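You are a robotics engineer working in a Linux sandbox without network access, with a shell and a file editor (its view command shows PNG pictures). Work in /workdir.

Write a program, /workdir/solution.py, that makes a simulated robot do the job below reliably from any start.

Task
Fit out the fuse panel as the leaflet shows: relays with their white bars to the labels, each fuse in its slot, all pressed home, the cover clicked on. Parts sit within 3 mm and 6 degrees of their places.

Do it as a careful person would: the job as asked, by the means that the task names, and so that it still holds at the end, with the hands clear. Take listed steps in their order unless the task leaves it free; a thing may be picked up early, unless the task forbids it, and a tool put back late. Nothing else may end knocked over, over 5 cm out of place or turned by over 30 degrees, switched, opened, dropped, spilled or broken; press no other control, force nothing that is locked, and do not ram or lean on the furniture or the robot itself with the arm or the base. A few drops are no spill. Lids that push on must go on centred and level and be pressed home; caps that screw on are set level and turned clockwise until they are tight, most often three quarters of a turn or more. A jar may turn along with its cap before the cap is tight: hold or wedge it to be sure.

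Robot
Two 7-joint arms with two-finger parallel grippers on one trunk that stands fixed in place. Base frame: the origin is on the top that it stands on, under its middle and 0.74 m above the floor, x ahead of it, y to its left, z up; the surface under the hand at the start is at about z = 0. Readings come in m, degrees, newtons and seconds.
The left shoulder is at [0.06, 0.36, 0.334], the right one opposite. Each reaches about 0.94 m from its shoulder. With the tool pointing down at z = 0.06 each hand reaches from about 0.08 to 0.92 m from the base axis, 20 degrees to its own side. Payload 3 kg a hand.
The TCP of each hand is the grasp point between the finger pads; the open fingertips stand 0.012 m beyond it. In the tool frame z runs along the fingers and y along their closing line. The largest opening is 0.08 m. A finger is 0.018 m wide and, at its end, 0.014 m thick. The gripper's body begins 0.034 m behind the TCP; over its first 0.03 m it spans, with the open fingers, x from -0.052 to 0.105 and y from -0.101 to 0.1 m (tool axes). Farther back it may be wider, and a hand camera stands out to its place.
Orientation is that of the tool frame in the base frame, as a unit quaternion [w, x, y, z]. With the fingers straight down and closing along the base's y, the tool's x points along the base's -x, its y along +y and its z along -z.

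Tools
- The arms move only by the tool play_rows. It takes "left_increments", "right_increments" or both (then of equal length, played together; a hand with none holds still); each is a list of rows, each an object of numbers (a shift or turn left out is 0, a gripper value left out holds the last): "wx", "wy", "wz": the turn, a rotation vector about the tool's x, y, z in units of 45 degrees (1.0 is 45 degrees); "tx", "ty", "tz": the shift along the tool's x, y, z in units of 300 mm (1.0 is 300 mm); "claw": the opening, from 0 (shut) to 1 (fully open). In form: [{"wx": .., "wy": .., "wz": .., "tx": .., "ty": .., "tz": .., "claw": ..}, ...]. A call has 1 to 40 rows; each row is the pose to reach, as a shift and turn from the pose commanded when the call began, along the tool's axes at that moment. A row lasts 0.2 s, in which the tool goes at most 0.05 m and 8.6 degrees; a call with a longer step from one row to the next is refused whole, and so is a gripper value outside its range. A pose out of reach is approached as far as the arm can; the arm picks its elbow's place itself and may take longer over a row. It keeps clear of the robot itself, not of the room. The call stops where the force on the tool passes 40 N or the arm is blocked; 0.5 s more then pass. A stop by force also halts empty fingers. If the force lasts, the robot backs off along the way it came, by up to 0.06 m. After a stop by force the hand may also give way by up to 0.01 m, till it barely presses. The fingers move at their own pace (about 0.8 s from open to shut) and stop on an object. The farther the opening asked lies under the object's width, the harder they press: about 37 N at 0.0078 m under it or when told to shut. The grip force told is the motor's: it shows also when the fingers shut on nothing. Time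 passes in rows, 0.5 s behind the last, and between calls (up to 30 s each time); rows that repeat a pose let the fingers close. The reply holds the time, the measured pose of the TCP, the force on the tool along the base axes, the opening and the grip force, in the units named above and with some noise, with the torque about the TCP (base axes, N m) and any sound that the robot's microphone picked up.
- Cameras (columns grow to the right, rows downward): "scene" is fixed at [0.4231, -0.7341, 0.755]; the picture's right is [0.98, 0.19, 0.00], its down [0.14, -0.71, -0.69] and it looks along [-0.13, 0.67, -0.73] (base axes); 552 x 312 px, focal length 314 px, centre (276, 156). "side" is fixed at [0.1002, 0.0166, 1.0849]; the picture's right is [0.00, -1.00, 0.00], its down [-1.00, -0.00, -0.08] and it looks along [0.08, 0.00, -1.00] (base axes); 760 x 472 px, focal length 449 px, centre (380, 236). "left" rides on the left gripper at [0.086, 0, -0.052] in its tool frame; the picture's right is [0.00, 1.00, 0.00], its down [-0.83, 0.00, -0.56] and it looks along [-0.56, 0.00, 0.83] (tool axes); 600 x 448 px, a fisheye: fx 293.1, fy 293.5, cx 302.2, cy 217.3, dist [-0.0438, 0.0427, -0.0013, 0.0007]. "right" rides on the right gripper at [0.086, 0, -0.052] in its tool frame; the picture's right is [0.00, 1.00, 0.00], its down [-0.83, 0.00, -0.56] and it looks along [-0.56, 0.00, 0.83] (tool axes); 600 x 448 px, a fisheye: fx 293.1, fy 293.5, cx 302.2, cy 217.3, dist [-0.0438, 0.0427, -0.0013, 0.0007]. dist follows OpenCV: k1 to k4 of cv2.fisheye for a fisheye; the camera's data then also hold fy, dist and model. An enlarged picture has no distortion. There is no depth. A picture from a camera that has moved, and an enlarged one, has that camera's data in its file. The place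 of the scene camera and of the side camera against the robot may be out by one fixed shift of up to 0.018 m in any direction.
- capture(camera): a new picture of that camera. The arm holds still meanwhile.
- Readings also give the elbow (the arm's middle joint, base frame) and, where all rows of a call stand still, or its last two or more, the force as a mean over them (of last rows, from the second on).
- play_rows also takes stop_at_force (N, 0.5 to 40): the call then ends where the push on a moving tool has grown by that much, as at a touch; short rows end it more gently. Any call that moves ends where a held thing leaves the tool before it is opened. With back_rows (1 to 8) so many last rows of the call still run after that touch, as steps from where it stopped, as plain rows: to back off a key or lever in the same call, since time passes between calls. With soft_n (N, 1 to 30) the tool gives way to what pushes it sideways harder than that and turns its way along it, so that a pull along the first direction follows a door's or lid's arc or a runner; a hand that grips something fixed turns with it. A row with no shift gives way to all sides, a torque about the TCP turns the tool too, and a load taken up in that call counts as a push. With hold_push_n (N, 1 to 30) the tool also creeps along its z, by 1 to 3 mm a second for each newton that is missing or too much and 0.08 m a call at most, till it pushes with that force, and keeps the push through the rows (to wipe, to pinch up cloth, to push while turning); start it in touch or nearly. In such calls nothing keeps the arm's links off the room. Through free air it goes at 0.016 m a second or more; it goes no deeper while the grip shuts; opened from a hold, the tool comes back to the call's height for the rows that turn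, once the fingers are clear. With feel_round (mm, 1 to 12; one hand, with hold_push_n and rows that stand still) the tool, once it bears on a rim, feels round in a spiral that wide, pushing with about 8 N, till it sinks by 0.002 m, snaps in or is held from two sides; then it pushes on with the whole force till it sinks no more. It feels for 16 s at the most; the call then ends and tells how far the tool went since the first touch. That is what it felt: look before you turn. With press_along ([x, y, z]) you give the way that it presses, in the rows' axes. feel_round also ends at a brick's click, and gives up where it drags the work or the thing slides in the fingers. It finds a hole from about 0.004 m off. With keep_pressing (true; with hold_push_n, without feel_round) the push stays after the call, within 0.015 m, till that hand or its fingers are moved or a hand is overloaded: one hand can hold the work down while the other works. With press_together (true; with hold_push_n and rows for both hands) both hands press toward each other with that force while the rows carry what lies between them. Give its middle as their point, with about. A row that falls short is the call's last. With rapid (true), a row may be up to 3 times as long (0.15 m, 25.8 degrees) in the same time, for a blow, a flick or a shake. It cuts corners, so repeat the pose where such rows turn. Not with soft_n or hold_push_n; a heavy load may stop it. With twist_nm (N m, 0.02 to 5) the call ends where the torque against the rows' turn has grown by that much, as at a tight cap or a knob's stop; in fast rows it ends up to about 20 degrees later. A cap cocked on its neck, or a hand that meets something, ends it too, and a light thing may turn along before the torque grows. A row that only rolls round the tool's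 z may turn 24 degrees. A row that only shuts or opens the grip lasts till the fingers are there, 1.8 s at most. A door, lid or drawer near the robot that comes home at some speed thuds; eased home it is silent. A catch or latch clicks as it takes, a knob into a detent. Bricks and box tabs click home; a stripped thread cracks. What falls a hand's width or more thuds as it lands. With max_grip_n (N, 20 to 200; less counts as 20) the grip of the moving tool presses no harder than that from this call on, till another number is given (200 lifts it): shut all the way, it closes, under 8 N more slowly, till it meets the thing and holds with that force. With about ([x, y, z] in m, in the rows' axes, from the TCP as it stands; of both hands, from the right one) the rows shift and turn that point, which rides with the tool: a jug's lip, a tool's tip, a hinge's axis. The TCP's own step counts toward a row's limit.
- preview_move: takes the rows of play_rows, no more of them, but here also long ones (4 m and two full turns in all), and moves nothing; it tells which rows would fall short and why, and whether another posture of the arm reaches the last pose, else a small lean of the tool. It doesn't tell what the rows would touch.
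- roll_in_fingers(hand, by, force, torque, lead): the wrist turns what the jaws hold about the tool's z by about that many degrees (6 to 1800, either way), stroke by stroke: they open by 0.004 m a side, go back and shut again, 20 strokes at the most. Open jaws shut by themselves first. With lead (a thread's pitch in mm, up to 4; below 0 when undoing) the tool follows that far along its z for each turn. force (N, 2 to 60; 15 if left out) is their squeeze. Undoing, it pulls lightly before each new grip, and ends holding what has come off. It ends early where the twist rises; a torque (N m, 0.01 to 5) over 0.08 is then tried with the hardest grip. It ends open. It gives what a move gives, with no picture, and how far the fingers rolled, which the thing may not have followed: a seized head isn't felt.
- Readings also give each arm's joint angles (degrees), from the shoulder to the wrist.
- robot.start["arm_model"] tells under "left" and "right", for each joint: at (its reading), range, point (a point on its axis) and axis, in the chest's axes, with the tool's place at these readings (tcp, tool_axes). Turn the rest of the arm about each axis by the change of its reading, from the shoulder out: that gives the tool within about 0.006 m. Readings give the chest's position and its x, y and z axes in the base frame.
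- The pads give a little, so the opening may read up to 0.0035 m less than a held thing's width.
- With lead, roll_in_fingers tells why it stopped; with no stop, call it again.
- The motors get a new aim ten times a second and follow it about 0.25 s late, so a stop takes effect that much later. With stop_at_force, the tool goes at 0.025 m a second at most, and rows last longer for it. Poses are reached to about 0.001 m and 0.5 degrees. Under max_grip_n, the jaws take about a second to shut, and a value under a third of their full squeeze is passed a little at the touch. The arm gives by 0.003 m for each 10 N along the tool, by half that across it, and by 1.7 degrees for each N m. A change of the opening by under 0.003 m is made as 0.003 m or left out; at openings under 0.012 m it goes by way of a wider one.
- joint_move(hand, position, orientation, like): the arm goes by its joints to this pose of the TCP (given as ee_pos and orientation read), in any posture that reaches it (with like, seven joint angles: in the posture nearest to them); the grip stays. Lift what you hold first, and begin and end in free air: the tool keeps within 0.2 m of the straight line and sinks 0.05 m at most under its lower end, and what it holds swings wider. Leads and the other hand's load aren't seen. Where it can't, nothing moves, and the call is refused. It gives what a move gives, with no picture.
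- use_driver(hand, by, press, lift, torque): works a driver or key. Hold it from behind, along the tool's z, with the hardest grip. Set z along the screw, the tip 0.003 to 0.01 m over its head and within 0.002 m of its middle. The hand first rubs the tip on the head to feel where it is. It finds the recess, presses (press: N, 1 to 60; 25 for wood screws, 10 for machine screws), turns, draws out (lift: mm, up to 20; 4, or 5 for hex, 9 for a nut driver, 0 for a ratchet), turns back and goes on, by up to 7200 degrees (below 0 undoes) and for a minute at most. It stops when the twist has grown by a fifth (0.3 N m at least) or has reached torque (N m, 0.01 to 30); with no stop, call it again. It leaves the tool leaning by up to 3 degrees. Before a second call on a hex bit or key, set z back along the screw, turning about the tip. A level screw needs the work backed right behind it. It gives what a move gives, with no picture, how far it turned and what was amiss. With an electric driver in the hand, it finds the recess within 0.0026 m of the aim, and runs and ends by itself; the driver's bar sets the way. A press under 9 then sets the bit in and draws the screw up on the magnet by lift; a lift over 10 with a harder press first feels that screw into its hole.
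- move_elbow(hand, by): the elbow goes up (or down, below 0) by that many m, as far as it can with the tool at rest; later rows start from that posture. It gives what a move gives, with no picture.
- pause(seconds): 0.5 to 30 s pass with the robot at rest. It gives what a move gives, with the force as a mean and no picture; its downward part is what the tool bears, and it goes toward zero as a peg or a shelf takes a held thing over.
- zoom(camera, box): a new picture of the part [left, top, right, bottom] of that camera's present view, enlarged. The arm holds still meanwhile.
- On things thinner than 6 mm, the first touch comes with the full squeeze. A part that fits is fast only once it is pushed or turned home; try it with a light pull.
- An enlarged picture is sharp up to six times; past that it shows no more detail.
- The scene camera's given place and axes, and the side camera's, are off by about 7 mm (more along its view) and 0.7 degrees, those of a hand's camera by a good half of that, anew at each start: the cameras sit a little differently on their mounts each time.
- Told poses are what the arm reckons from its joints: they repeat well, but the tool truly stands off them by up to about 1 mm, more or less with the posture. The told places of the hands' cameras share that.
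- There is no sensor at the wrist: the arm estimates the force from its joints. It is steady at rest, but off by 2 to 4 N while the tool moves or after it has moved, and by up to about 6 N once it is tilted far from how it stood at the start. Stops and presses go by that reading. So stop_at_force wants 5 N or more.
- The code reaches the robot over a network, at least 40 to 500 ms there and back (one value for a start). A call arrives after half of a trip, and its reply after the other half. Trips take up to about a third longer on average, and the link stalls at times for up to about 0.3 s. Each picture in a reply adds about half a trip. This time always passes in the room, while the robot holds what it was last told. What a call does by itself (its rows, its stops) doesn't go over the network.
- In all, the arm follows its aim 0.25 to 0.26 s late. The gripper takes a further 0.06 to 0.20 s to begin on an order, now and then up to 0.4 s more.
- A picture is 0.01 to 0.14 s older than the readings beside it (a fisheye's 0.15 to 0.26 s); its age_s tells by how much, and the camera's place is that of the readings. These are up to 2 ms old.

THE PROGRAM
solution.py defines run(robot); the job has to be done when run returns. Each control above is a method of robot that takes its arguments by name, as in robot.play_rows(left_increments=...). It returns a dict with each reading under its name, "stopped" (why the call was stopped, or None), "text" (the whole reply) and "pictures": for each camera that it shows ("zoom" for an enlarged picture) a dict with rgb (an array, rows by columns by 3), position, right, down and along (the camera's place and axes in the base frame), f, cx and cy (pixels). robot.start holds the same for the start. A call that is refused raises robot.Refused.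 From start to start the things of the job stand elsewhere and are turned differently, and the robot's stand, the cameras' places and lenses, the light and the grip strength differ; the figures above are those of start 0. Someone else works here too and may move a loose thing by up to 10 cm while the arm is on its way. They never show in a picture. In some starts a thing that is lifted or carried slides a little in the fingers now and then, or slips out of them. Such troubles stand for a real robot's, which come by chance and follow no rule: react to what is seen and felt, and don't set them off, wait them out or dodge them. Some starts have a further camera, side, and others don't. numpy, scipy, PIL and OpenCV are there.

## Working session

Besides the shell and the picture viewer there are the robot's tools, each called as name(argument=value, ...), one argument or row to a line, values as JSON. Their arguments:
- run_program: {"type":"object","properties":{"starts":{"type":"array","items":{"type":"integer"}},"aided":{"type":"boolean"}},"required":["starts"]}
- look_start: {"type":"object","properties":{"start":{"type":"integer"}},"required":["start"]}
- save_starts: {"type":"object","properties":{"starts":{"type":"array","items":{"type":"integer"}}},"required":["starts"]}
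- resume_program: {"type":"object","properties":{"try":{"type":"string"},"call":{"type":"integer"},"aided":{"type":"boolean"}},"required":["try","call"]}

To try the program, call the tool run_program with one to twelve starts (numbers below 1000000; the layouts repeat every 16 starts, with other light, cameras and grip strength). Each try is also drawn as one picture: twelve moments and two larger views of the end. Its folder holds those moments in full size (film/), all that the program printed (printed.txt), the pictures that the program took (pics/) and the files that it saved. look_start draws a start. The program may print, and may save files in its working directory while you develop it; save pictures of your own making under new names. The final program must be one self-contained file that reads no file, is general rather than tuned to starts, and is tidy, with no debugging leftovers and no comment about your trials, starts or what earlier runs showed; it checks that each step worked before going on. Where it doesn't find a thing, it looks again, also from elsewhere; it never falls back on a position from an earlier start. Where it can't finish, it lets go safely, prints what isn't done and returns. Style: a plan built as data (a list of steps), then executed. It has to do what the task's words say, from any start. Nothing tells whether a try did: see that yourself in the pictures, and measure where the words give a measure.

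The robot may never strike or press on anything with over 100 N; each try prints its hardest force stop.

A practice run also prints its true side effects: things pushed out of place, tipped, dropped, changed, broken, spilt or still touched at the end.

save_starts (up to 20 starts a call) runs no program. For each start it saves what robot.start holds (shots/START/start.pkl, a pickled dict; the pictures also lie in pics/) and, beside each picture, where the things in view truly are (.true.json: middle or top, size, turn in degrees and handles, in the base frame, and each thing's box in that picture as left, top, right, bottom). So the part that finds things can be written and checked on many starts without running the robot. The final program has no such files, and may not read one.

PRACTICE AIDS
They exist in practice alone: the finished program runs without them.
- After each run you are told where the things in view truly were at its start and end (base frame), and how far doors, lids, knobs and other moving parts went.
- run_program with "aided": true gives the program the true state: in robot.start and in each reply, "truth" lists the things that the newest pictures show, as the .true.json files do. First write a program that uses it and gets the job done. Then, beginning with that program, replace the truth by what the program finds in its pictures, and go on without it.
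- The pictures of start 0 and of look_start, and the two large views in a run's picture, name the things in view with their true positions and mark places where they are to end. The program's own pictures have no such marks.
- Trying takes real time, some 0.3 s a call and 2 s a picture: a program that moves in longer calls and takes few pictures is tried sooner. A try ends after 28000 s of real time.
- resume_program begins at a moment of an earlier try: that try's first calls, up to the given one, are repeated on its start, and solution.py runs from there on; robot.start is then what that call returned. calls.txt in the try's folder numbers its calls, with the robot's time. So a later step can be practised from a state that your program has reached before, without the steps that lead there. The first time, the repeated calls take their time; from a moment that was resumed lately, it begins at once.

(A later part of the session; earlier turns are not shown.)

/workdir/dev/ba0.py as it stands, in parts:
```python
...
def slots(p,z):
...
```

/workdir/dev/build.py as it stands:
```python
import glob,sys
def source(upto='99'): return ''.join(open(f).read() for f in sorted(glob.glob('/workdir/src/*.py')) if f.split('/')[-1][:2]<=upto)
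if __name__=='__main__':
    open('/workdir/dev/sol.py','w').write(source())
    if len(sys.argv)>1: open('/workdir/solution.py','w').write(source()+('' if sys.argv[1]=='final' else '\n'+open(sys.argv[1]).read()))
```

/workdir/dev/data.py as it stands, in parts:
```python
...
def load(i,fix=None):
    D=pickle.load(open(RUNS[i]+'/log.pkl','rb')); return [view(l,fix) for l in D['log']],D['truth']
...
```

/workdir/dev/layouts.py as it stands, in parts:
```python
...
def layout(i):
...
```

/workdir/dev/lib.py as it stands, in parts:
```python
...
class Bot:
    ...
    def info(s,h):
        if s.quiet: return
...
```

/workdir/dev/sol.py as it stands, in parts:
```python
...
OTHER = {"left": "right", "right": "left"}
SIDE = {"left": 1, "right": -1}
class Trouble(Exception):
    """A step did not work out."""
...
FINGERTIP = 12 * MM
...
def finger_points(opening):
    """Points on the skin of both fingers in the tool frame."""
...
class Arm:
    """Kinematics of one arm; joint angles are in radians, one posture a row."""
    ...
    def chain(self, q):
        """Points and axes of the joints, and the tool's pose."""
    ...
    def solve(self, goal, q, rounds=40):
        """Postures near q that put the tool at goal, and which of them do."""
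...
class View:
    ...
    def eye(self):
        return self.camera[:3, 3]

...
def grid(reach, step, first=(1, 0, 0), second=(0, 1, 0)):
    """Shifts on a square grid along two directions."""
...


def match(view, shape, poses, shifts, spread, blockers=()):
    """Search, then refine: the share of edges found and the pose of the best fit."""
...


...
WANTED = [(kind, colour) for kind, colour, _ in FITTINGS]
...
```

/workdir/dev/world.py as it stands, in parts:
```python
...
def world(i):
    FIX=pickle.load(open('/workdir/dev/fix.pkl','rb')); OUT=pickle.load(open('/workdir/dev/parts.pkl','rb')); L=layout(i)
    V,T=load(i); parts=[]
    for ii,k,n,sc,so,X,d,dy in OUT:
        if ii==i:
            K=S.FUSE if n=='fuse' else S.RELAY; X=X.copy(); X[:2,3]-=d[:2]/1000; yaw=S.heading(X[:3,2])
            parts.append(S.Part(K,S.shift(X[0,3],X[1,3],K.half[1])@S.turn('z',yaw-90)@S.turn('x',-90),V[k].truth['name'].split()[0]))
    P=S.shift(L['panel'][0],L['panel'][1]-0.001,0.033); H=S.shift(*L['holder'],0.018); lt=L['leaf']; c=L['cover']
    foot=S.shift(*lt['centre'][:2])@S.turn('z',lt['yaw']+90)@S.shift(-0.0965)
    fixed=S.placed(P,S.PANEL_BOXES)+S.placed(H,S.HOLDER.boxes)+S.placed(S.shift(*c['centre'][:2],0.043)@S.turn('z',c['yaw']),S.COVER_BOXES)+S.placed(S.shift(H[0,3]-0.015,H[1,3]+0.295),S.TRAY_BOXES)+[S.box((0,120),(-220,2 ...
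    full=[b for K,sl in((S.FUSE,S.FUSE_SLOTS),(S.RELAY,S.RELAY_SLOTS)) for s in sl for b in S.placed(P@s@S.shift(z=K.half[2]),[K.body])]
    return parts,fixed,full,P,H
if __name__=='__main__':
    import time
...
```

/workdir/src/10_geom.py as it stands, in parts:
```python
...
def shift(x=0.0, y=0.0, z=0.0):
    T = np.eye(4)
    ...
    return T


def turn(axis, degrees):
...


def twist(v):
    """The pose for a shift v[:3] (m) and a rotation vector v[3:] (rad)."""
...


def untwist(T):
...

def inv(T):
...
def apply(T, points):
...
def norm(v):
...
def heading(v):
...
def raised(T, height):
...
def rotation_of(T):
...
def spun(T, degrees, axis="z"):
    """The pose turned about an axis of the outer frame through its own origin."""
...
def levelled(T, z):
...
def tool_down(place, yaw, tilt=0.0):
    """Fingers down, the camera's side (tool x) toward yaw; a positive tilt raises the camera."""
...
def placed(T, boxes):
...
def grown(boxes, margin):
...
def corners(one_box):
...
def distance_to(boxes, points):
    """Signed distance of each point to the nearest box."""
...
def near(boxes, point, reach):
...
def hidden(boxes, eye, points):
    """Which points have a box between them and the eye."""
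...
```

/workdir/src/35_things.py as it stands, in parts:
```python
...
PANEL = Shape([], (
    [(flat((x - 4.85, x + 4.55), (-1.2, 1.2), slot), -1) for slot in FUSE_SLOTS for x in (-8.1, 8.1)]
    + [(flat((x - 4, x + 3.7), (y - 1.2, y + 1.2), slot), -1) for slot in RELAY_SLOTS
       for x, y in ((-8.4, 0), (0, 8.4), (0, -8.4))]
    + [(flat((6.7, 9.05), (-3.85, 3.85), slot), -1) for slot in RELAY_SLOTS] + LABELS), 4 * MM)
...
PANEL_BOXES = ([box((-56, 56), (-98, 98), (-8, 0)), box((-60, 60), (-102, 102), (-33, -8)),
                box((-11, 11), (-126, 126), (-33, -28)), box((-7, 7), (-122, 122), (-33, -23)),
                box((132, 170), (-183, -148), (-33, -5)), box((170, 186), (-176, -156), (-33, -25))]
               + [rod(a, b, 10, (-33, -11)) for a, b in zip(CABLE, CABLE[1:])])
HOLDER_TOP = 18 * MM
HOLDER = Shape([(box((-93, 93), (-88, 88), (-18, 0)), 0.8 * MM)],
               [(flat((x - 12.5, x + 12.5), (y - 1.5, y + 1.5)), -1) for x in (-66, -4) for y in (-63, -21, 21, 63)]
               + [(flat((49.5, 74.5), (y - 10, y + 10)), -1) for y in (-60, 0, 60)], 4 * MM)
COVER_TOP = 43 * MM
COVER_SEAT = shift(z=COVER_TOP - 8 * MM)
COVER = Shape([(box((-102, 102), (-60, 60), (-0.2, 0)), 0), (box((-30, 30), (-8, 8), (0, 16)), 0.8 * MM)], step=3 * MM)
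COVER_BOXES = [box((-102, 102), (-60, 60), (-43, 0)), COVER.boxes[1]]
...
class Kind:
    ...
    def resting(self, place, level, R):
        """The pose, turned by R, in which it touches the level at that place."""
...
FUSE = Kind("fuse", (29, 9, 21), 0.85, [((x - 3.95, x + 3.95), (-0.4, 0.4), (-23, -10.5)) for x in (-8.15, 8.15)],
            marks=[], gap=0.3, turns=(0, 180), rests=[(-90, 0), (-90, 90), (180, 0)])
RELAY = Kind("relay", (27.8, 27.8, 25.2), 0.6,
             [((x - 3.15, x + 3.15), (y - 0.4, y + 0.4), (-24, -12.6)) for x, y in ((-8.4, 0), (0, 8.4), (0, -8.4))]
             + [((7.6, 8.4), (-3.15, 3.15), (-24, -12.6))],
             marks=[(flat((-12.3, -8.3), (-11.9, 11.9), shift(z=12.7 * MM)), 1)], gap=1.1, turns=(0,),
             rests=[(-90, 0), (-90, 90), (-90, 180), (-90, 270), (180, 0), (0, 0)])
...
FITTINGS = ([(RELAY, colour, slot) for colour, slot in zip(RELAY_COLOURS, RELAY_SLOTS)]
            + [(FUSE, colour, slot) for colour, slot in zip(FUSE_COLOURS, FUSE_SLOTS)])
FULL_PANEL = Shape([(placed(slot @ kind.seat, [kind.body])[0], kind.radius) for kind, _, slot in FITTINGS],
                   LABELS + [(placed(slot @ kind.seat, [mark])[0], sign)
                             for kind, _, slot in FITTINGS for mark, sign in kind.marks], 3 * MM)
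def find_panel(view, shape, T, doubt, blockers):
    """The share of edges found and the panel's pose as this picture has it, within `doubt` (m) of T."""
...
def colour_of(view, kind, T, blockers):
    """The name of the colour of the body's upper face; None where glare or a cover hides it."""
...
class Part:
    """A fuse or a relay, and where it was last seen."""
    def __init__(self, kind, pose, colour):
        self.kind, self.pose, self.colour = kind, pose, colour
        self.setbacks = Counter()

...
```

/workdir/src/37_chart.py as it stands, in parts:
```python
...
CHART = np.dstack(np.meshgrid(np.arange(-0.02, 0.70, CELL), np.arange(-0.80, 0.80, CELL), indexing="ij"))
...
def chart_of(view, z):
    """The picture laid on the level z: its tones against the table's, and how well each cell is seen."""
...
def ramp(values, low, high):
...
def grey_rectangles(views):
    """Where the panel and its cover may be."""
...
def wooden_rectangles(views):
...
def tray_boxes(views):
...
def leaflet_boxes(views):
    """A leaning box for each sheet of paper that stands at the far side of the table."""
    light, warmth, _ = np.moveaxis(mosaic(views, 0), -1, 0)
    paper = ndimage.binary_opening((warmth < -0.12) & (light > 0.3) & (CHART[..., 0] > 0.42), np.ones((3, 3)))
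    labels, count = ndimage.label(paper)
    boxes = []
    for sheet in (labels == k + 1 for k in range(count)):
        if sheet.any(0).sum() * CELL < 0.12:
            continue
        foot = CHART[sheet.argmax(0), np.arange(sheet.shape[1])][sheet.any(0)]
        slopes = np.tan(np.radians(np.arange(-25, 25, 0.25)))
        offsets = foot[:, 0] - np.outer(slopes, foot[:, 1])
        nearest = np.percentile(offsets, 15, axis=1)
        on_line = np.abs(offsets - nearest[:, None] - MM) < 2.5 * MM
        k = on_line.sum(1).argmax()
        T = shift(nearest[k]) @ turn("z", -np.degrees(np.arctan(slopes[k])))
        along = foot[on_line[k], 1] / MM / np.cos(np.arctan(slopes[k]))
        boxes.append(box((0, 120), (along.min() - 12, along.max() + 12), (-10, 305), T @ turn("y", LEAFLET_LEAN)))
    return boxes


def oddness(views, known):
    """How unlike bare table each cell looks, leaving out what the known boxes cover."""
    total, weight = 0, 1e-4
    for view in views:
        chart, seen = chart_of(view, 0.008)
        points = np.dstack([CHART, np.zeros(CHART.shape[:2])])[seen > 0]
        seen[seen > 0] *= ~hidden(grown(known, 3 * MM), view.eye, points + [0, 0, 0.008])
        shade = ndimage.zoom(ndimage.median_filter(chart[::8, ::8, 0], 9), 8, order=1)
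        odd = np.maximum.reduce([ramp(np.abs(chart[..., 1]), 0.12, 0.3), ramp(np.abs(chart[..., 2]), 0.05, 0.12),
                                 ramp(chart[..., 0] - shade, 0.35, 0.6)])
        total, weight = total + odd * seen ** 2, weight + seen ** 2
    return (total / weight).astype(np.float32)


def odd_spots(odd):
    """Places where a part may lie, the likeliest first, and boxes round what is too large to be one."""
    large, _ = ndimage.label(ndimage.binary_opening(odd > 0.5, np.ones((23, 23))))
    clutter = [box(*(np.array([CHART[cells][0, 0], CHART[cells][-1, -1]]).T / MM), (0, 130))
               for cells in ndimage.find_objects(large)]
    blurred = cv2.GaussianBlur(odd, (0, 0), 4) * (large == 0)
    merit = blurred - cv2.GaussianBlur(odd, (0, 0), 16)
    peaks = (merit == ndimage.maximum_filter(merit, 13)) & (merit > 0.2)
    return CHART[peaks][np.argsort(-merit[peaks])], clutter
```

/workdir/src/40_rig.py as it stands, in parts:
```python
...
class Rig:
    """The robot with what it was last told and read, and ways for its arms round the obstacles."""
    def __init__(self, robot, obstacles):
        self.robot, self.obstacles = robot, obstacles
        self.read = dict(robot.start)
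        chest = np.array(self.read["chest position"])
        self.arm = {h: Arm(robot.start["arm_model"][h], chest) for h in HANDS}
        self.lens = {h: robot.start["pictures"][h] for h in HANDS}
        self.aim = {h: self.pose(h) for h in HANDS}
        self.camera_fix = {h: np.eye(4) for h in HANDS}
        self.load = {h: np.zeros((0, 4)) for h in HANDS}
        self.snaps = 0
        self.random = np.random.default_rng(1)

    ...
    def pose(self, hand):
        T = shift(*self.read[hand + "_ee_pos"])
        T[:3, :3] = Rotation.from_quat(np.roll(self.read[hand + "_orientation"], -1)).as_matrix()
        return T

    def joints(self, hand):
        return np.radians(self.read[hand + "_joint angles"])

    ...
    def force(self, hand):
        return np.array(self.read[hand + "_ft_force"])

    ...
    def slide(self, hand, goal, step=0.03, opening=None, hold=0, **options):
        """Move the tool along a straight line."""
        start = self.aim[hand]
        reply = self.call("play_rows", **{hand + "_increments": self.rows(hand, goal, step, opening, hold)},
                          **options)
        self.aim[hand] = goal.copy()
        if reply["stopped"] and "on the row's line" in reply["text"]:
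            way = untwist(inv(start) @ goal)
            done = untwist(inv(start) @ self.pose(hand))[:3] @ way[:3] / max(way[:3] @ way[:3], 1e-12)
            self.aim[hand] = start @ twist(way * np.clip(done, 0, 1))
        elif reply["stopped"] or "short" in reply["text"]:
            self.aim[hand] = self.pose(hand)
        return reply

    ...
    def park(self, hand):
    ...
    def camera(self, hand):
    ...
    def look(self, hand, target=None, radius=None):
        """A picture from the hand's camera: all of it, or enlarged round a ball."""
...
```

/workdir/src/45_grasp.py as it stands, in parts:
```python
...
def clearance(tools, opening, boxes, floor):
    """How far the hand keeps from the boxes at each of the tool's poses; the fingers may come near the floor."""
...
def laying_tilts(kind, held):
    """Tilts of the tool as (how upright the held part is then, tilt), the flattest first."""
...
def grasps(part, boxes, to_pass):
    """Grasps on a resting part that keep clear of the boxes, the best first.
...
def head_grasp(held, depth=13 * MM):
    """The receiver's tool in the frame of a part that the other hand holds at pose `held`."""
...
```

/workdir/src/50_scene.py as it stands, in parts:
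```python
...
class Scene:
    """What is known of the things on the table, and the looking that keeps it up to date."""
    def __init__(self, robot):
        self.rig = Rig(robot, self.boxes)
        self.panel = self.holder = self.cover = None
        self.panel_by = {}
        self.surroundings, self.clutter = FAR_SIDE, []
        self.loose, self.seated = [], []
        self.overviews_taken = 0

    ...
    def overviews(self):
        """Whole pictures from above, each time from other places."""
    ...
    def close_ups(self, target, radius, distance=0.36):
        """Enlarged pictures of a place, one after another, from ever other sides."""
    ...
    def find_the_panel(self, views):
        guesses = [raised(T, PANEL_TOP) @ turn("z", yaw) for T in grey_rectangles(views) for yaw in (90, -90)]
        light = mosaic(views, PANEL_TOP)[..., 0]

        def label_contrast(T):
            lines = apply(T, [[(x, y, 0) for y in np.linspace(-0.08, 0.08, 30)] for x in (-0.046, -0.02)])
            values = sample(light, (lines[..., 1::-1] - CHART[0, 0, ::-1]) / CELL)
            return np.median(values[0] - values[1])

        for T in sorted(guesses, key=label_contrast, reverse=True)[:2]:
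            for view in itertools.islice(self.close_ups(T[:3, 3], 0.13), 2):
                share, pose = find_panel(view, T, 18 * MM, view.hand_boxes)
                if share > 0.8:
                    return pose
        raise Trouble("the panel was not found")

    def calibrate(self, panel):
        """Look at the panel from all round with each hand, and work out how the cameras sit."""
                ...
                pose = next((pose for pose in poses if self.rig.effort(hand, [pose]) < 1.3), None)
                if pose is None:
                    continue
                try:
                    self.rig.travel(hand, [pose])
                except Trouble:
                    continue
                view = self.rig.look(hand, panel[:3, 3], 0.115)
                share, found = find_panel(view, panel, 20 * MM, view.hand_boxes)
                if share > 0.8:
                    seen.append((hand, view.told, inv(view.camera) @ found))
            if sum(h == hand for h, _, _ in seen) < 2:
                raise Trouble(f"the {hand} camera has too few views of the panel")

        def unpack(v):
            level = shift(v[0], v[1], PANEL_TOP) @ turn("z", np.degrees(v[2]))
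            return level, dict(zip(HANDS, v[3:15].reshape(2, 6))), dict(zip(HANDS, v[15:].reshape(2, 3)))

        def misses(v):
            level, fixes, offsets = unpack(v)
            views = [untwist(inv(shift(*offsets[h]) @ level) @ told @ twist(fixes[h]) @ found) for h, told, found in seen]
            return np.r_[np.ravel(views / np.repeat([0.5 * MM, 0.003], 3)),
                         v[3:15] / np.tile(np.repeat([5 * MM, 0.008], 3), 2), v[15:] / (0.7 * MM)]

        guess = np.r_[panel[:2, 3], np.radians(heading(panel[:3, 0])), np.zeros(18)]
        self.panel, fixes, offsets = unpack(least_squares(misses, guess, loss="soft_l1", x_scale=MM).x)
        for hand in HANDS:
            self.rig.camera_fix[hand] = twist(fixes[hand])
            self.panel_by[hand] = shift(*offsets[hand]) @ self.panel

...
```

```bash
cd /workdir && python3 - <<'E'
s=open('src/37_chart.py').read()
a=s.index('def oddness('); b=s.index('def odd_spots(')
s=s[:a]+'''def oddness(views, known, top=None):
    """How unlike the bare table, or the bare top of a box, each cell looks, where no known box hides it."""
    level = 0 if top is None else corners(top)[:, 2].max()
    points = np.dstack([CHART, np.full(CHART.shape[:2], level + 8 * MM)])
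    total, weight = 0, 1e-4
    for view in views:
        chart, seen = chart_of(view, level + 8 * MM)
        seen[seen > 0] *= ~hidden(grown(known, 3 * MM), view.eye, points[seen > 0])
        if top is not None:
            seen *= distance_to([top], points - [0, 0, 12 * MM]) < -3 * MM
            chart = (chart - np.median(chart[seen > 0], 0)) * (seen > 0)[..., None] if seen.any() else chart
        shade = ndimage.zoom(ndimage.median_filter(chart[::8, ::8, 0], 9), 8, order=1)
        odd = np.maximum.reduce([ramp(np.abs(chart[..., 1]), 0.12, 0.3), ramp(np.abs(chart[..., 2]), 0.05, 0.12),
                                 ramp(chart[..., 0] - shade, 0.35, 0.6)])
        total, weight = total + odd * seen ** 2, weight + seen ** 2
    return (total / weight).astype(np.float32)


'''+s[b:]
open('src/37_chart.py','w').write(s)

s=open('src/50_scene.py').read()
s=s.replace("        self.panel_by = {}\n","")
s=s.replace("find_panel(view, T, 18","find_panel(view, PANEL, T, 18").replace("find_panel(view, panel, 20","find_panel(view, PANEL, panel, 20")
a=s.index('        self.panel, fixes, offsets = unpack(least'); 
s=s[:a]+'''        self.panel, fixes, _ = unpack(least_squares(misses, guess, loss="soft_l1", x_scale=MM).x)
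        self.rig.camera_fix = {hand: twist(fixes[hand]) for hand in HANDS}

    def find_flat(self, shape, guesses, yaws, needed):
        """The level pose of the holder or the cover, near one of the guesses."""
        for T in guesses:
            for view in itertools.islice(self.close_ups(T[:3, 3], 0.14), 3):
                poses = [T @ turn("z", yaw + more) for yaw in yaws for more in np.arange(-6, 6.1, 1.5)]
                share, pose = match(view, shape, poses, grid(16 * MM, 2 * MM),
                                    [5 * MM, 5 * MM, MM, 0.2, 0.2, 3], view.hand_boxes)
                DEBUG("flat", view, (share, untwist(inv(T) @ pose)), shape, pose, view.hand_boxes)
                if share > needed:
                    return levelled(pose, T[2, 3])
        return None

    def find_the_holder(self, views):
        pose = self.find_flat(HOLDER, wooden_rectangles(views), (0, 90, 180, 270), 0.6)
        if pose is None and self.holder is None:
            raise Trouble("the holder was not found")
        self.holder = self.holder if pose is None else pose

    def find_the_cover(self, views):
        guesses = [raised(T, COVER_TOP) for T in grey_rectangles(views) if norm(T[:2, 3] - self.panel[:2, 3]) > 0.06]
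        self.cover = self.find_flat(COVER, guesses, (0,), 0.5)
        if self.cover is None:
            raise Trouble("the cover was not found")

    def survey(self):
        """Find the panel, calibrate the cameras on it, and find the other large things."""
        views = self.overviews()
        if self.panel is None:
            self.calibrate(self.find_the_panel(views))
            for view in views:
                view.camera = view.told @ self.rig.camera_fix[view.hand]
        self.find_the_holder(views)
        self.find_the_cover(views)
        self.surroundings = leaflet_boxes(views) + tray_boxes(views)
        return views

    def tops(self):
        """The boxes on which a part may lie, other than the table."""
        things = ((self.holder, HOLDER.boxes), (self.panel, PANEL_BOXES), (self.cover, COVER_BOXES))
        return [placed(T, boxes)[0] for T, boxes in things if T is not None]

    def level_at(self, place):
        """The height of what a part would lie on at this place."""
        return max([middle[2, 3] + half[2] for middle, half in self.tops()
                    if distance_to([(middle, half)], np.r_[place[:2], middle[2, 3]]) < 0], default=0.0)

    def identify(self, view, place, kinds, reach):
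        """The part that lies within reach of this place, if one is seen."""
        level, fits = self.level_at(place), []
        blockers = near(self.blockers(view), np.r_[place[:2], level], 0.06) + view.hand_boxes
        for rests in (slice(0, 1), slice(1, None)):
            for kind in kinds:
                poses = [kind.resting(place, level, turn("z", yaw) @ rest)
                         for rest in kind.rests[rests] for yaw in range(0, 360, 6)]
                fits.append((*match(view, kind.shape, poses, grid(reach, MM), None, blockers), kind))
            share, pose, kind = max(fits, key=lambda fit: fit[0])
            if share > 0.78:
                break
        DEBUG("identify", view, ([(round(f[0], 2), f[2].name) for f in fits], pose[:3, 3].round(3).tolist(), colour_of(view, kind, pose, blockers)), kind, pose, blockers)
        return Part(kind, pose, colour_of(view, kind, pose, blockers)) if share > 0.55 else None

    def examine(self, place, kinds):
        """Look closely at a place, from other sides too while it isn't clear, and list the part that lies there."""
        middle = np.r_[place[:2], self.level_at(place) + 8 * MM]
        for k, view in enumerate(itertools.islice(self.close_ups(middle, 0.048), 4)):
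            part = self.identify(view, place, kinds, 17 * MM)
            if part is None and (k or not hidden(self.boxes(), view.eye, middle + grid(0.02, 0.02)).any()):
                return
            if part is not None and part.colour is not None:
                if all(norm(part.pose[:3, 3] - other.pose[:3, 3]) > 12 * MM for other in self.loose + self.seated):
                    self.loose.append(part)
                return

    def stock(self):
        return Counter((part.kind, part.colour) for part in self.loose + self.seated)

    def missing(self):
        return list(WANTED - self.stock())

    def examine_all(self, places):
        for place in places:
            kinds = [kind for kind in (FUSE, RELAY) if any(kind is wanted for wanted, _ in self.missing())]
            if kinds and all(distance_to(part.boxes(), np.r_[place, part.pose[2, 3]]) > 5 * MM for part in self.loose):
                self.examine(place, kinds)

    def find_parts(self, views):
        """Examine the odd spots, on the table first, until all the parts are listed."""
        surplus = self.stock() - WANTED
        self.loose = [part for part in self.loose if (part.kind, part.colour) not in surplus]
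        self.clutter = []
        places, self.clutter = odd_spots(oddness(views, self.boxes()))
        count = len(self.missing())
        self.examine_all(sorted(places[:count], key=lambda place: place[1]))
        self.examine_all(places[count:count + 2])
        for top in self.tops():
            if self.missing():
                self.examine_all(odd_spots(oddness(views, self.boxes(), top))[0][:8])
        self.examine_all(places[count + 2:count + 14])

    # ---- close looks from where a hand is

    def look_again(self, hand, part):
        """Bring a resting part's pose up to date; tells whether it was seen where it should be."""
        view = self.rig.look(hand, apply(part.pose, [0, 0, -5 * MM]), 0.036)
        blockers = self.blockers(view, part)
        share, pose = match(view, part.kind.shape, [spun(part.pose, yaw) for yaw in range(-9, 10, 3)],
                            grid(6 * MM, 0.6 * MM), None, blockers)
        DEBUG("hover", view, (share, untwist(inv(part.pose) @ pose)), part.kind, pose, blockers)
        if share < 0.5 or colour_of(view, part.kind, pose, blockers) not in (None, part.colour):
            return False
        part.pose = spun(shift(*(pose - part.pose)[:2, 3]) @ part.pose, heading((pose @ inv(part.pose))[:3, 0]))
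        return True

    def part_in_hand(self, hand, kind, held):
        """A held part's pose in the tool frame; it may have slid along the pads and turned between them."""
        view = self.rig.look(hand, apply(self.rig.pose(hand) @ held, [0, 0, -6 * MM]), 0.034)
        tool, blockers = view.tool, grown(view.hand_boxes, 0.5 * MM)
        hinge = np.abs(held[1, :3]) > 0.7
        spread = np.r_[np.where(hinge, MM, 3 * MM), np.where(hinge, 6, 1)]
        fits = []
        for reach, angle in ((3 * MM, 6), (12 * MM, 51)):
            poses = [tool @ spun(held, pitch, "y") for pitch in np.arange(-angle, angle + 1, 3)]
            fits.append(match(view, kind.shape, poses, grid(reach, 0.5 * MM, tool[:3, 0], tool[:3, 2]), spread, blockers))
            share, pose = max(fits, key=lambda fit: fit[0])
            DEBUG("in_hand", view, (share, untwist(inv(held) @ inv(tool) @ pose)), kind, pose, blockers)
            if share > 0.75:
                break
        if share < 0.5:
            raise Trouble(f"the {kind.name} can't be made out in the {hand} hand")
        return inv(tool) @ pose

    def part_on_offer(self, hand, kind, pose):
        """The pose of the part that the other hand holds out, and by how much it is rolled against `pose`."""
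        view = self.rig.look(hand, apply(pose, [0, 0, -3 * MM]), 0.032)
        right, down, along = view.camera[:3, :3].T
        blockers, fits = grown(view.hand_boxes, MM), []
        for roll in (turn("z", yaw) for yaw in ((0,) if kind is FUSE else (0, 90, 180, 270))):
            poses = [shift(*along * depth * MM) @ pose @ roll for depth in (-3, -1, 1, 3)]
            fits.append((*match(view, kind.shape, poses, grid(5 * MM, 0.5 * MM, right, down),
                                [2 * MM] * 3 + [1.5] * 3, blockers), roll))
        share, found, roll = max(fits, key=lambda fit: fit[0])
        DEBUG("taker", view, ([f[0] for f in fits], untwist(inv(pose @ roll) @ found)), kind, found, blockers)
        if share < 0.55:
            raise Trouble(f"the {hand} hand can't make out the {kind.name}")
        return found, roll

    def slot_seen(self, hand, slot, carried):
        """A slot's pose as this hand's camera has it, looking past the carried boxes."""
        view = self.rig.look(hand, (self.panel @ slot)[:3, 3], 0.062)
        parts = [part.boxes()[0] for part in self.seated + self.loose]
        blockers = grown(view.hand_boxes + placed(view.tool, carried) + parts, 1.5 * MM)
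        share, panel = find_panel(view, PANEL, self.panel, 4 * MM, blockers)
        DEBUG("panel", view, (share, untwist(inv(self.panel @ slot) @ panel @ slot)), PANEL, panel, blockers)
        if share < 0.6:
            raise Trouble("the slot can't be made out")
        return panel @ slot

    def height_in_slot(self, view, kind, slot):
        """How far a part stands above its seat in this slot; None if no such part is seen there."""
        seat = self.panel @ slot @ kind.seat
        blockers = [b for b in self.blockers(view) if norm(b[0][:3, 3] - seat[:3, 3]) > 0.02]
        poses = [raised(seat, height) for height in np.arange(-2, 12) * MM]
        share, pose = match(view, kind.shape, poses, grid(2 * MM, 0.5 * MM), [MM, MM, 3 * MM, 1, 1, 1], blockers)
        DEBUG("in_slot", view, (share, untwist(inv(seat) @ pose)), kind, pose, blockers)
        return pose[2, 3] - seat[2, 3] if share > 0.5 else None

    def cover_seen(self, hand, T, reach):
        """The pose of the resting cover, if it is seen near T."""
        view = self.rig.look(hand)
        share, pose = match(view, COVER, [spun(T, yaw) for yaw in np.arange(-4, 4.1, 1)], grid(reach, MM),
                            [5 * MM, 5 * MM, 2 * MM, 0.5, 0.5, 3], grown(view.hand_boxes, MM))
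        DEBUG("cover", view, (share, untwist(inv(T) @ pose)), COVER, pose, grown(view.hand_boxes, MM))
        return pose if share > 0.5 else None

    def cover_over_panel(self, hand, held):
        """The held cover's pose in the tool frame, and the panel's pose as seen through it."""
        view = self.rig.look(hand)
        tool, blockers = view.tool, grown(view.hand_boxes, MM)
        poses = [tool @ turn("y", pitch) @ held for pitch in np.arange(-15, 15.1, 1.5)]
        share, cover = match(view, COVER, poses, grid(9 * MM, 0.6 * MM, tool[:3, 0], tool[:3, 2]),
                             [3 * MM, MM, 3 * MM, 1, 3, 1], blockers)
        DEBUG("cover_held", view, (share, untwist(inv(held) @ inv(tool) @ cover)), COVER, cover, blockers)
        if share < 0.45:
            raise Trouble("the cover can't be made out in the hand")
        blockers += grown(placed(cover, COVER.boxes[1:]), MM)
        share, panel = find_panel(view, FULL_PANEL, self.panel, 4 * MM, blockers)
        DEBUG("cover_panel", view, (share, untwist(inv(self.panel) @ panel)), FULL_PANEL, panel, blockers)
        return inv(tool) @ cover, panel if share > 0.45 else self.panel


'''
open('src/50_scene.py','w').write(s)
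s=open('src/35_things.py').read()
s=s.replace("FULL_PANEL = ","WANTED = Counter((kind, colour) for kind, colour, _ in FITTINGS)\nFULL_PANEL = ")
open('src/35_things.py','w').write(s)
E
cat > src/60_job.py <<'E'
# ---------------------------------------------------------------- doing the job

HOLDER_SPOTS = [(x * MM, y * MM, 0) for y in (0, 56, -56) for x in (12, -55)]
HANDLE_GRIPS = [tool_down((0, 0, FINGERTIP + 2 * MM), yaw) for yaw in (0, 180)]
HANDLE_WIDTH = 16 * MM
COVER_BALLS = np.array([(x, y, -21, 26) for x in np.linspace(-82, 82, 5) for y in (-40, 0, 40)]) * MM
NUDGES = np.array([(0, 0, 0), (0, 0, 0), (0, 1, 0), (0, -1, 0), (1, 0, 0), (-1, 0, 0)]) * 0.8 * MM
HOVER = 0.095
TOUCH = 7
Hold = namedtuple("Hold", "hand part pose by_head")


class Job:
    """The steps of the job. Each may be called again after it has raised Trouble."""

    def __init__(self, robot):
        self.scene = Scene(robot)
        self.rig = self.scene.rig
        self.hold = None
        self.meeting = None
        self.troubles_with_hold = 0

    # ---- looking round

    def draw_back(self):
        for hand in HANDS:
            x, _, z = self.rig.aim[hand][:3, 3]
            self.rig.slide(hand, raised(self.rig.aim[hand], max(0.36 - z, 0)), 0.045)
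            self.rig.slide(hand, shift(min(0.42 - x, 0)) @ self.rig.aim[hand], 0.045)

    def survey(self):
        self.scene.find_parts(self.scene.survey())

    def find_all_parts(self):
        if self.scene.missing():
            views = self.scene.overviews()
            self.scene.find_the_holder(views)
            self.scene.find_parts(views)
        if self.scene.missing():
            raise Trouble("not found: " + ", ".join(f"a {colour} {kind.name}" for kind, colour in self.scene.missing()))

    # ---- holding

    def take_hold(self, hold):
        """Note what is held (a part of None is the cover), so that the arm's ways leave room for it."""
        self.hold = hold
        self.rig.load = {hand: np.zeros((0, 4)) for hand in HANDS}
        if hold is not None:
            balls = COVER_BALLS if hold.part is None else np.array([[0, 0, -5 * MM, 25 * MM]])
            self.rig.load[hold.hand] = np.c_[apply(hold.pose, balls[:, :3]), balls[:, 3]]

    def check_hold(self):
        hand, part = self.hold.hand, self.hold.part
        if self.rig.opening(hand) < 4 * MM:
            self.take_hold(None)
            raise Trouble(f"{part or 'the cover'} is not in the {hand} hand")

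    def carry(self, poses):
        self.check_hold()
        self.rig.travel(self.hold.hand, poses)
        self.check_hold()

    def measure_hold(self):
        hand, part, held, _ = self.hold
        self.check_hold()
        self.take_hold(self.hold._replace(pose=self.scene.part_in_hand(hand, part.kind, held)))
        return self.hold.pose

    def let_go(self):
        hand = self.hold.hand
        self.rig.grip(hand, self.rig.opening(hand) + 9 * MM)
        self.take_hold(None)

    def reach_down(self, hand, tool):
        """Lower the tool gently; tells whether it got there without meeting anything."""
        self.rig.slide(hand, raised(tool, max(0.066 - tool[2, 3] + FINGERTIP, 0.02)), 0.02)
        self.rig.slide(hand, tool, 0.005, hold=1, stop_at_force=TOUCH)
        return self.rig.pose(hand)[2, 3] < tool[2, 3] + 2.5 * MM

    # ---- choosing a hand and a grasp

    def seats(self, kind, slot, held):
        """The tool's poses that have a part, held at `held`, home in its slot."""
        return [self.scene.panel @ slot @ kind.seat @ way @ inv(held) for way in kind.turns]

    def best_seat(self, hand, kind, slot, held):
        """The cost and index of the easiest of those poses; the camera should look over empty slots."""
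        costs = []
        for tool in self.seats(kind, slot, held):
            behind = apply(tool, [23 * MM, 0, 13 * MM])
            taken = any(norm(part.pose[:3, 3] - behind) < 10 * MM for part in self.scene.seated)
            costs.append(self.rig.effort(hand, [raised(tool, 0.075), tool]) + 0.4 * taken)
        return min(costs), int(np.argmin(costs))

    def way_to_pass(self, part, slot):
        """The cost, hand and grasp for taking a part straight to the other hand, if that is easy enough."""
        ways = []
        for grasp in grasps(part, self.scene.boxes(part), True)[:1]:
            held = inv(head_grasp(inv(grasp.tool) @ part.pose))
            for hand in HANDS:
                cost = grasp.cost + part.setbacks[hand, True]
                cost += self.rig.effort(hand, [raised(grasp.tool, HOVER), grasp.tool])
                if grasp.cost < 1.2 and cost < 3:
                    ways.append((cost + self.best_seat(OTHER[hand], part.kind, slot, held)[0], hand, grasp))
        return min((way for way in ways if way[0] < 3.5), key=lambda way: way[0], default=None)

    def way_to_lift(self, part):
        """The cost, hand and grasp for taking a part up anyhow."""
        ways, tried = [], []
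        doubt = MM * sum(part.setbacks[hand, False] for hand in HANDS)
        boxes = self.scene.boxes(part)
        for grasp in grasps(part, grown(boxes, min(doubt, 1.4 * MM)), False) or grasps(part, boxes, False):
            if len(tried) > 14 or any(grasp.cost > way[0] for way in ways):
                break
            if not any(np.allclose(grasp.tool[:3, :3], other, atol=0.01) for other in tried):
                tried.append(grasp.tool[:3, :3])
                ways += [(grasp.cost + self.rig.effort(hand, [raised(grasp.tool, HOVER), grasp.tool])
                          + part.setbacks[hand, False], hand, grasp) for hand in HANDS]
        return min((way for way in ways if np.isfinite(way[0])), key=lambda way: way[0], default=None)

    # ---- picking up and laying down

    def pick(self, part, hand, grasp, to_pass):
        rig, scene = self.rig, self.scene
        part.setbacks[hand, to_pass] += 1
        rig.travel(hand, [raised(grasp.tool, HOVER), grasp.tool])
        rig.grip(hand, grasp.opening)
        in_part = inv(part.pose) @ grasp.tool
        if not scene.look_again(hand, part):
            scene.loose.remove(part)
            scene.examine(part.pose[:2, 3], [part.kind])
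            raise Trouble(f"{part} isn't where it was")
        tool, floor = part.pose @ in_part, apply(part.pose, part.kind.corners)[:, 2].min()
        for other in scene.loose:
            if other is not part and clearance(tool[None], grasp.opening, other.boxes(), floor)[0] < 5 * MM:
                scene.look_again(hand, other)
        if clearance(tool[None], grasp.opening, scene.boxes(part), floor)[0] < 0:
            raise Trouble(f"{part} lies nearer to its neighbours than it seemed")
        try:
            if not self.reach_down(hand, tool):
                raise Trouble(f"the fingers met something beside {part}")
            scene.loose.remove(part)
            rig.grip(hand, 0)
            DEBUG("picked", None, (hand, rig.opening(hand), grasp.width))
            held = inv(rig.pose(hand)) @ part.pose
            across = apply(held, part.kind.corners)[:, 1]
            self.take_hold(Hold(hand, part, shift(y=-(across.max() + across.min()) / 2) @ held, False))
            self.troubles_with_hold = 0
        finally:
            rig.slide(hand, raised(tool, HOVER), 0.015)
        self.check_hold()
        part.setbacks[hand, to_pass] -= 1

    def laying_pose(self):
        """A free place on the holder, and the tool's pose that has the held part lying there."""
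        hand, part, held, _ = self.hold
        opening = self.rig.opening(hand) + 9 * MM
        spots = [spot for spot in apply(self.scene.holder, HOLDER_SPOTS)
                 if all(norm(other.pose[:2, 3] - spot[:2]) > 0.052 for other in self.scene.loose)]
        for (_, tilt), spot, yaw in itertools.product(laying_tilts(part.kind, held)[:12], spots,
                                                      (90 * SIDE[hand], -90 * SIDE[hand], 180)):
            R = tool_down((0, 0, 0), 0, tilt) @ rotation_of(held)
            tool = part.kind.resting(spot, HOLDER_TOP, spun(R, yaw - heading(-R[:3, 2]))) @ inv(held)
            tool = raised(tool, max(0.3 * MM, HOLDER_TOP + MM - apply(tool, finger_points(opening))[:, 2].min()))
            if (clearance(tool[None], opening, self.scene.boxes(), HOLDER_TOP)[0] > 3 * MM
                    and self.rig.effort(hand, [raised(tool, HOVER), tool]) < 2):
                return spot, tool
        raise Trouble("there is no room on the holder")

    def lay_down(self):
        """Lay the held part on the holder, on its side."""
        rig, scene = self.rig, self.scene
        hand, part, _, _ = self.hold
        spot, tool = self.laying_pose()
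        self.carry([raised(tool, HOVER), tool])
        try:
            rig.slide(hand, raised(tool, 0.025), 0.02)
            rig.slide(hand, tool, 0.003, hold=1, stop_at_force=TOUCH)
            self.check_hold()
            self.let_go()
        finally:
            rig.slide(hand, raised(tool, HOVER), 0.02)
        found = scene.identify(rig.look(hand, spot, 0.045), spot, [part.kind], 14 * MM)
        if found is None:
            raise Trouble(f"{part} isn't seen where it was laid")
        part.pose, part.setbacks = found.pose, Counter()
        scene.loose.append(part)

    def move_to_holder(self, part):
        """Lay a part on the holder; where it can't be taken, the nearest other part goes there first."""
        others = sorted(self.scene.loose, key=lambda other: norm(other.pose[:3, 3] - part.pose[:3, 3]))
        for other in others[:3]:
            way = self.way_to_lift(other) if norm(other.pose[:3, 3] - part.pose[:3, 3]) < 0.07 else None
            if way is not None:
                DEBUG("restage", None, (str(other), way[1], way[0], way[2].cost))
                self.pick(other, *way[1:], to_pass=False)
                return self.lay_down()
        raise Trouble(f"{part} can't be taken")

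    def clear_the_panels_edge(self):
        """Move the parts that the filled panel would be in the way of."""
        self.find_all_parts()
        full = placed(self.scene.panel, FULL_PANEL.boxes)
        for part in list(self.scene.loose):
            boxes = self.scene.boxes(part)
            if near(full, part.pose[:3, 3], 0.12) and not any(g.cost < 1.2 for g in grasps(part, boxes + full, True)):
                now, later = (min([g.cost for g in grasps(part, b, False)], default=9) for b in (boxes, boxes + full))
                if later > max(now + 0.3, 1.2):
                    self.move_to_holder(part)

    def fetch(self, kind, colour, slot):
        """Take up a part so that it can be passed on."""
        for _ in range(4):
            self.find_all_parts()
            parts = [part for part in self.scene.loose if part.kind is kind and part.colour == colour]
            ways = [(*way, part) for part in parts for way in [self.way_to_pass(part, slot)] if way]
            if ways:
                cost, hand, grasp, part = min(ways, key=lambda way: way[0])
                DEBUG("direct", None, (str(part), hand, cost, grasp.cost))
                return self.pick(part, hand, grasp, to_pass=True)
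            self.move_to_holder(min(parts, key=lambda part: sum(part.setbacks.values())))
        raise Trouble(f"no {colour} {kind.name} lies so that it can be passed on")

    # ---- passing from hand to hand

    def meeting_place(self):
        """Where the hands meet: low over the holder if they can, else near it."""
        if self.meeting is None:
            x, y = self.scene.holder[:2, 3]
            places = [np.array([px, py, 0.135]) for px in (x + 0.02, x + 0.07) for py in (y, y - 0.05, y + 0.05, y / 2, 0)]
            self.meeting = min(places, key=lambda place: 2 * norm(place[:2] - [x, y]) + sum(
                self.rig.effort(hand, [pose @ shift(z=-0.08), pose])
                for hand in HANDS for pose in [tool_down(place, 90 * SIDE[hand], -45)]))
        return self.meeting

    def pass_over(self):
        """The other hand takes the part by its head."""
        rig = self.rig
        giver, part, held, _ = self.hold
        taker, kind, width = OTHER[giver], part.kind, 2 * part.kind.half[0]
        offer = tool_down(self.meeting_place(), 90 * SIDE[taker], -45) @ inv(head_grasp(held)) @ inv(held)
        self.carry([offer @ shift(z=-0.09), offer])
        rig.slide(giver, offer)
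        held = self.measure_hold()
        fingers = apply(inv(held), finger_points(rig.opening(giver)))
        beside = np.abs(fingers @ head_grasp(held)[:3, 0]) < 13 * MM
        tips = max([*fingers[beside, 2] + 2.3 * MM, -2 * MM])
        if tips > kind.half[2] - 6 * MM or abs(rig.opening(giver) - width) > 3 * MM:
            self.lay_down()
            raise Trouble(f"{part} sat badly in the {giver} hand")
        grasp = head_grasp(held, tips + FINGERTIP)
        tool = rig.pose(giver) @ held @ grasp
        rig.grip(taker, width + 13 * MM)
        rig.travel(taker, [tool @ shift(z=-0.07), tool], make_room=False)
        try:
            rig.slide(taker, tool @ shift(z=-0.03), 0.02, hold=1)
            self.check_hold()
            pose, roll = self.scene.part_on_offer(taker, kind, tool @ inv(grasp))
            grasp = inv(roll) @ grasp
            tool = pose @ grasp
            rig.slide(taker, tool, 0.005, hold=1, stop_at_force=TOUCH)
            self.check_hold()
            if norm(rig.pose(taker)[:3, 3] - tool[:3, 3]) > 2.5 * MM:
                raise Trouble(f"the {taker} hand was stopped short of {part}")
            if abs(rig.grip(taker, 0) - width) > 3 * MM:
                rig.grip(taker, width + 13 * MM)
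                raise Trouble(f"the {taker} hand missed {part}")
        except Trouble:
            rig.slide(taker, tool @ shift(z=-0.1), 0.02)
            raise
        DEBUG("took", None, (rig.opening(taker), rig.force(taker), rig.force(giver)))
        rig.grip(giver, width + 13 * MM)
        self.take_hold(Hold(taker, part, inv(grasp), True))
        rig.slide(giver, rig.aim[giver] @ shift(z=-0.1), 0.02)
        self.check_hold()

    # ---- pressing home

    def enter(self, hand, home, travel):
        """Line the tool up above `home`, and lower it a little past where its load enters, `travel` above home.

        Gives the aim for home, making up for what the arm falls short, or None if the load doesn't enter.
        """
        above = raised(home, travel + 3 * MM)
        self.rig.slide(hand, above, 0.006, hold=2)
        off = (above - self.rig.pose(hand))[:2, 3]
        if norm(off) > 0.25 * MM:
            home = shift(*off) @ home
            self.rig.slide(hand, shift(*off) @ above, hold=2)
        self.check_hold()
        self.rig.slide(hand, raised(home, travel - 5.5 * MM), 0.002, hold=2)
        self.check_hold()
        depth = home[2, 3] + travel - self.rig.pose(hand)[2, 3]
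        DEBUG("entry", None, (off, depth, self.rig.force(hand), self.rig.read["stopped"]))
        return home if depth > 2.2 * MM else None

    def push(self, hand, home):
        """Push ever harder, by aiming below `home`, until a snap is heard; then ease off. Tells whether it was."""
        snaps = self.rig.snaps
        for beyond in (8.5 * MM, 12 * MM, 16 * MM):
            stopped = self.rig.slide(hand, raised(home, -beyond), 0.002, hold=3)["stopped"]
            DEBUG("push", None, (self.rig.force(hand), self.rig.pose(hand)[2, 3] - home[2, 3], self.rig.snaps - snaps, stopped))
            if stopped or self.rig.snaps > snaps:
                break
        self.rig.slide(hand, raised(home, self.rig.pose(hand)[2, 3] - home[2, 3]), 0.004)
        return self.rig.snaps > snaps

    def line_up(self, slot, way, nudge):
        """Look at the held part and its slot from just above; the tool's pose that will have it home."""
        hand, part, held, _ = self.hold
        kind = part.kind
        self.rig.slide(hand, raised(self.seats(kind, slot, held)[way], kind.travel + 0.024), 0.015, hold=1)
        held = self.measure_hold()
        tool = self.seats(kind, slot, held)[way]
        boxes = placed(self.scene.panel, PANEL_BOXES) + [other.boxes()[0] for other in self.scene.seated]
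        if clearance(tool[None], self.rig.opening(hand) + 5 * MM, boxes, 0)[0] < 0:
            self.troubles_with_hold += 1
            raise Trouble(f"{part} has slid too far in the {hand} hand")
        seen = self.scene.slot_seen(hand, slot, placed(held, kind.shape.boxes))
        return shift(*apply(seen @ kind.seat, kind.tips + nudge) - apply(tool @ held, kind.tips)) @ tool

    def insert(self, slot):
        """Push the part that is held by its head into its slot, and let go."""
        rig, scene = self.rig, self.scene
        hand, part, held, _ = self.hold
        kind, seat, snaps = part.kind, scene.panel @ slot @ part.kind.seat, rig.snaps
        _, way = self.best_seat(hand, kind, slot, held)
        tool = self.seats(kind, slot, held)[way]
        self.carry([raised(tool, 0.075), tool])
        try:
            for nudge in NUDGES:
                home = self.enter(hand, self.line_up(slot, way, nudge), kind.travel)
                if home is not None:
                    break
            else:
                raise Trouble(f"{part} doesn't enter its slot")
            if not self.push(hand, home):
                off = inv(seat) @ rig.pose(hand) @ self.measure_hold()
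                if norm(off[:2, 3]) > 3.5 * MM or off[2, 3] > kind.travel - 2.5 * MM:
                    raise Trouble(f"{part} didn't go into its slot")
            self.let_go()
            part.pose, part.home = seat, rig.snaps > snaps
            scene.seated.append(part)
        finally:
            rig.slide(hand, raised(rig.aim[hand], 0.03), 0.01)
            rig.slide(hand, raised(tool, 0.075), 0.02)

    def press_home(self, part):
        """Press on a part's head with shut fingers."""
        rig = self.rig
        head = apply(part.pose, [0, 0, part.kind.half[2] + FINGERTIP])
        ways = [(hand, tool_down(head, heading(part.pose[:3, 1]) + yaw)) for hand in HANDS for yaw in (0, 180)]
        hand, home = min(ways, key=lambda way: rig.effort(way[0], [raised(way[1], 0.06), way[1]]))
        rig.travel(hand, [raised(home, 0.06), home])
        rig.grip(hand, 0)
        rig.slide(hand, raised(home, part.kind.travel + 3 * MM), 0.015)
        part.home = self.push(hand, home) or self.push(hand, home) or rig.pose(hand)[2, 3] < home[2, 3] + 2 * MM
        rig.slide(hand, raised(home, 0.06), 0.015)
        if not part.home:
            raise Trouble(f"{part} doesn't go home")

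    def part_in(self, kind, colour, slot):
        """The part in this slot, if any; one that is missing may have dropped into it."""
        scene, seat = self.scene, self.scene.panel @ slot @ kind.seat
        part = next((part for part in scene.seated if np.allclose(part.pose, seat)), None)
        if part is None and self.hold is None and (kind, colour) in scene.missing():
            view = next(scene.close_ups(seat[:3, 3], 0.04), None)
            if view is not None and scene.height_in_slot(view, kind, slot) is not None:
                part = Part(kind, seat, colour)
                scene.seated.append(part)
        return part

    def fit(self, kind, colour, slot):
        if self.part_in(kind, colour, slot) is None:
            if self.hold is not None and (self.hold.part.kind, self.hold.part.colour) != (kind, colour):
                self.lay_down()
            if self.hold is None:
                self.fetch(kind, colour, slot)
            if not self.hold.by_head:
                self.pass_over()
            hand = self.hold.hand
            self.insert(slot)
            self.scene.height_in_slot(self.rig.look(hand, (self.scene.panel @ slot @ kind.seat)[:3, 3], 0.03), kind, slot)
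        part = self.part_in(kind, colour, slot)
        if not part.home:
            self.press_home(part)

    # ---- the cover

    def cover_seat(self, hand, held):
        """The cost and the cover's pose in the panel's frame for the easier way round."""
        def effort(seat):
            tool = self.scene.panel @ seat @ inv(held)
            return self.rig.effort(hand, [raised(tool, 0.075), tool])

        return min(((effort(seat), seat) for seat in (COVER_SEAT @ turn("z", yaw) for yaw in (90, -90))),
                   key=lambda pair: pair[0])

    def take_the_cover(self):
        rig, scene = self.rig, self.scene
        if scene.cover is None:
            scene.find_the_cover(scene.overviews())
        hand, grip = min(itertools.product(HANDS, HANDLE_GRIPS), key=lambda way: (
            rig.effort(way[0], [raised(scene.cover @ way[1], HOVER), scene.cover @ way[1]])
            + self.cover_seat(way[0], inv(way[1]))[0]))
        rig.travel(hand, [raised(scene.cover @ grip, HOVER), scene.cover @ grip])
        rig.grip(hand, HANDLE_WIDTH + 20 * MM)
        seen = scene.cover_seen(hand, scene.cover, 8 * MM)
        scene.cover = None if seen is None else levelled(seen, scene.cover[2, 3])
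        if seen is None:
            raise Trouble("the cover isn't where it was")
        tool = scene.cover @ grip
        try:
            if not self.reach_down(hand, tool):
                raise Trouble("the fingers met something beside the cover's handle")
            rig.grip(hand, 0)
            DEBUG("picked", None, (hand, rig.opening(hand)))
            self.take_hold(Hold(hand, None, inv(rig.pose(hand)) @ scene.cover, False))
            scene.cover, self.troubles_with_hold = None, 0
        finally:
            rig.slide(hand, raised(tool, HOVER), 0.012)
        self.check_hold()

    def close(self):
        rig, scene = self.rig, self.scene
        if self.hold is None:
            self.take_the_cover()
        hand, _, held, _ = self.hold
        _, seat = self.cover_seat(hand, held)
        tool, travel, snaps = scene.panel @ seat @ inv(held), 8 * MM, rig.snaps
        self.carry([raised(tool, 0.075), tool])
        try:
            for height, nudge in [(0.045, NUDGES[0])] + [(0.016, nudge) for nudge in NUDGES]:
                rig.slide(hand, raised(tool, height), 0.01, hold=2)
                self.check_hold()
                held, panel = scene.cover_over_panel(hand, held)
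                self.take_hold(self.hold._replace(pose=held))
                tool = levelled(panel @ shift(*1.5 * nudge), panel[2, 3]) @ seat @ inv(held)
                home = self.enter(hand, tool, travel) if height < 0.02 else None
                if home is not None:
                    break
            else:
                raise Trouble("the cover doesn't go over the panel's edge")
            self.push(hand, home)
            self.let_go()
            scene.cover = scene.panel @ seat
        finally:
            rig.slide(hand, raised(rig.aim[hand], 0.03), 0.01)
            rig.slide(hand, raised(tool, HOVER), 0.02)
        scene.cover_seen(hand, scene.cover, 4 * MM)
        if rig.snaps == snaps:
            print("The cover wasn't heard to click.")

    # ---- between and after the steps

    def recover(self):
        """After trouble: a part that has given trouble twice is laid down, to be taken afresh."""
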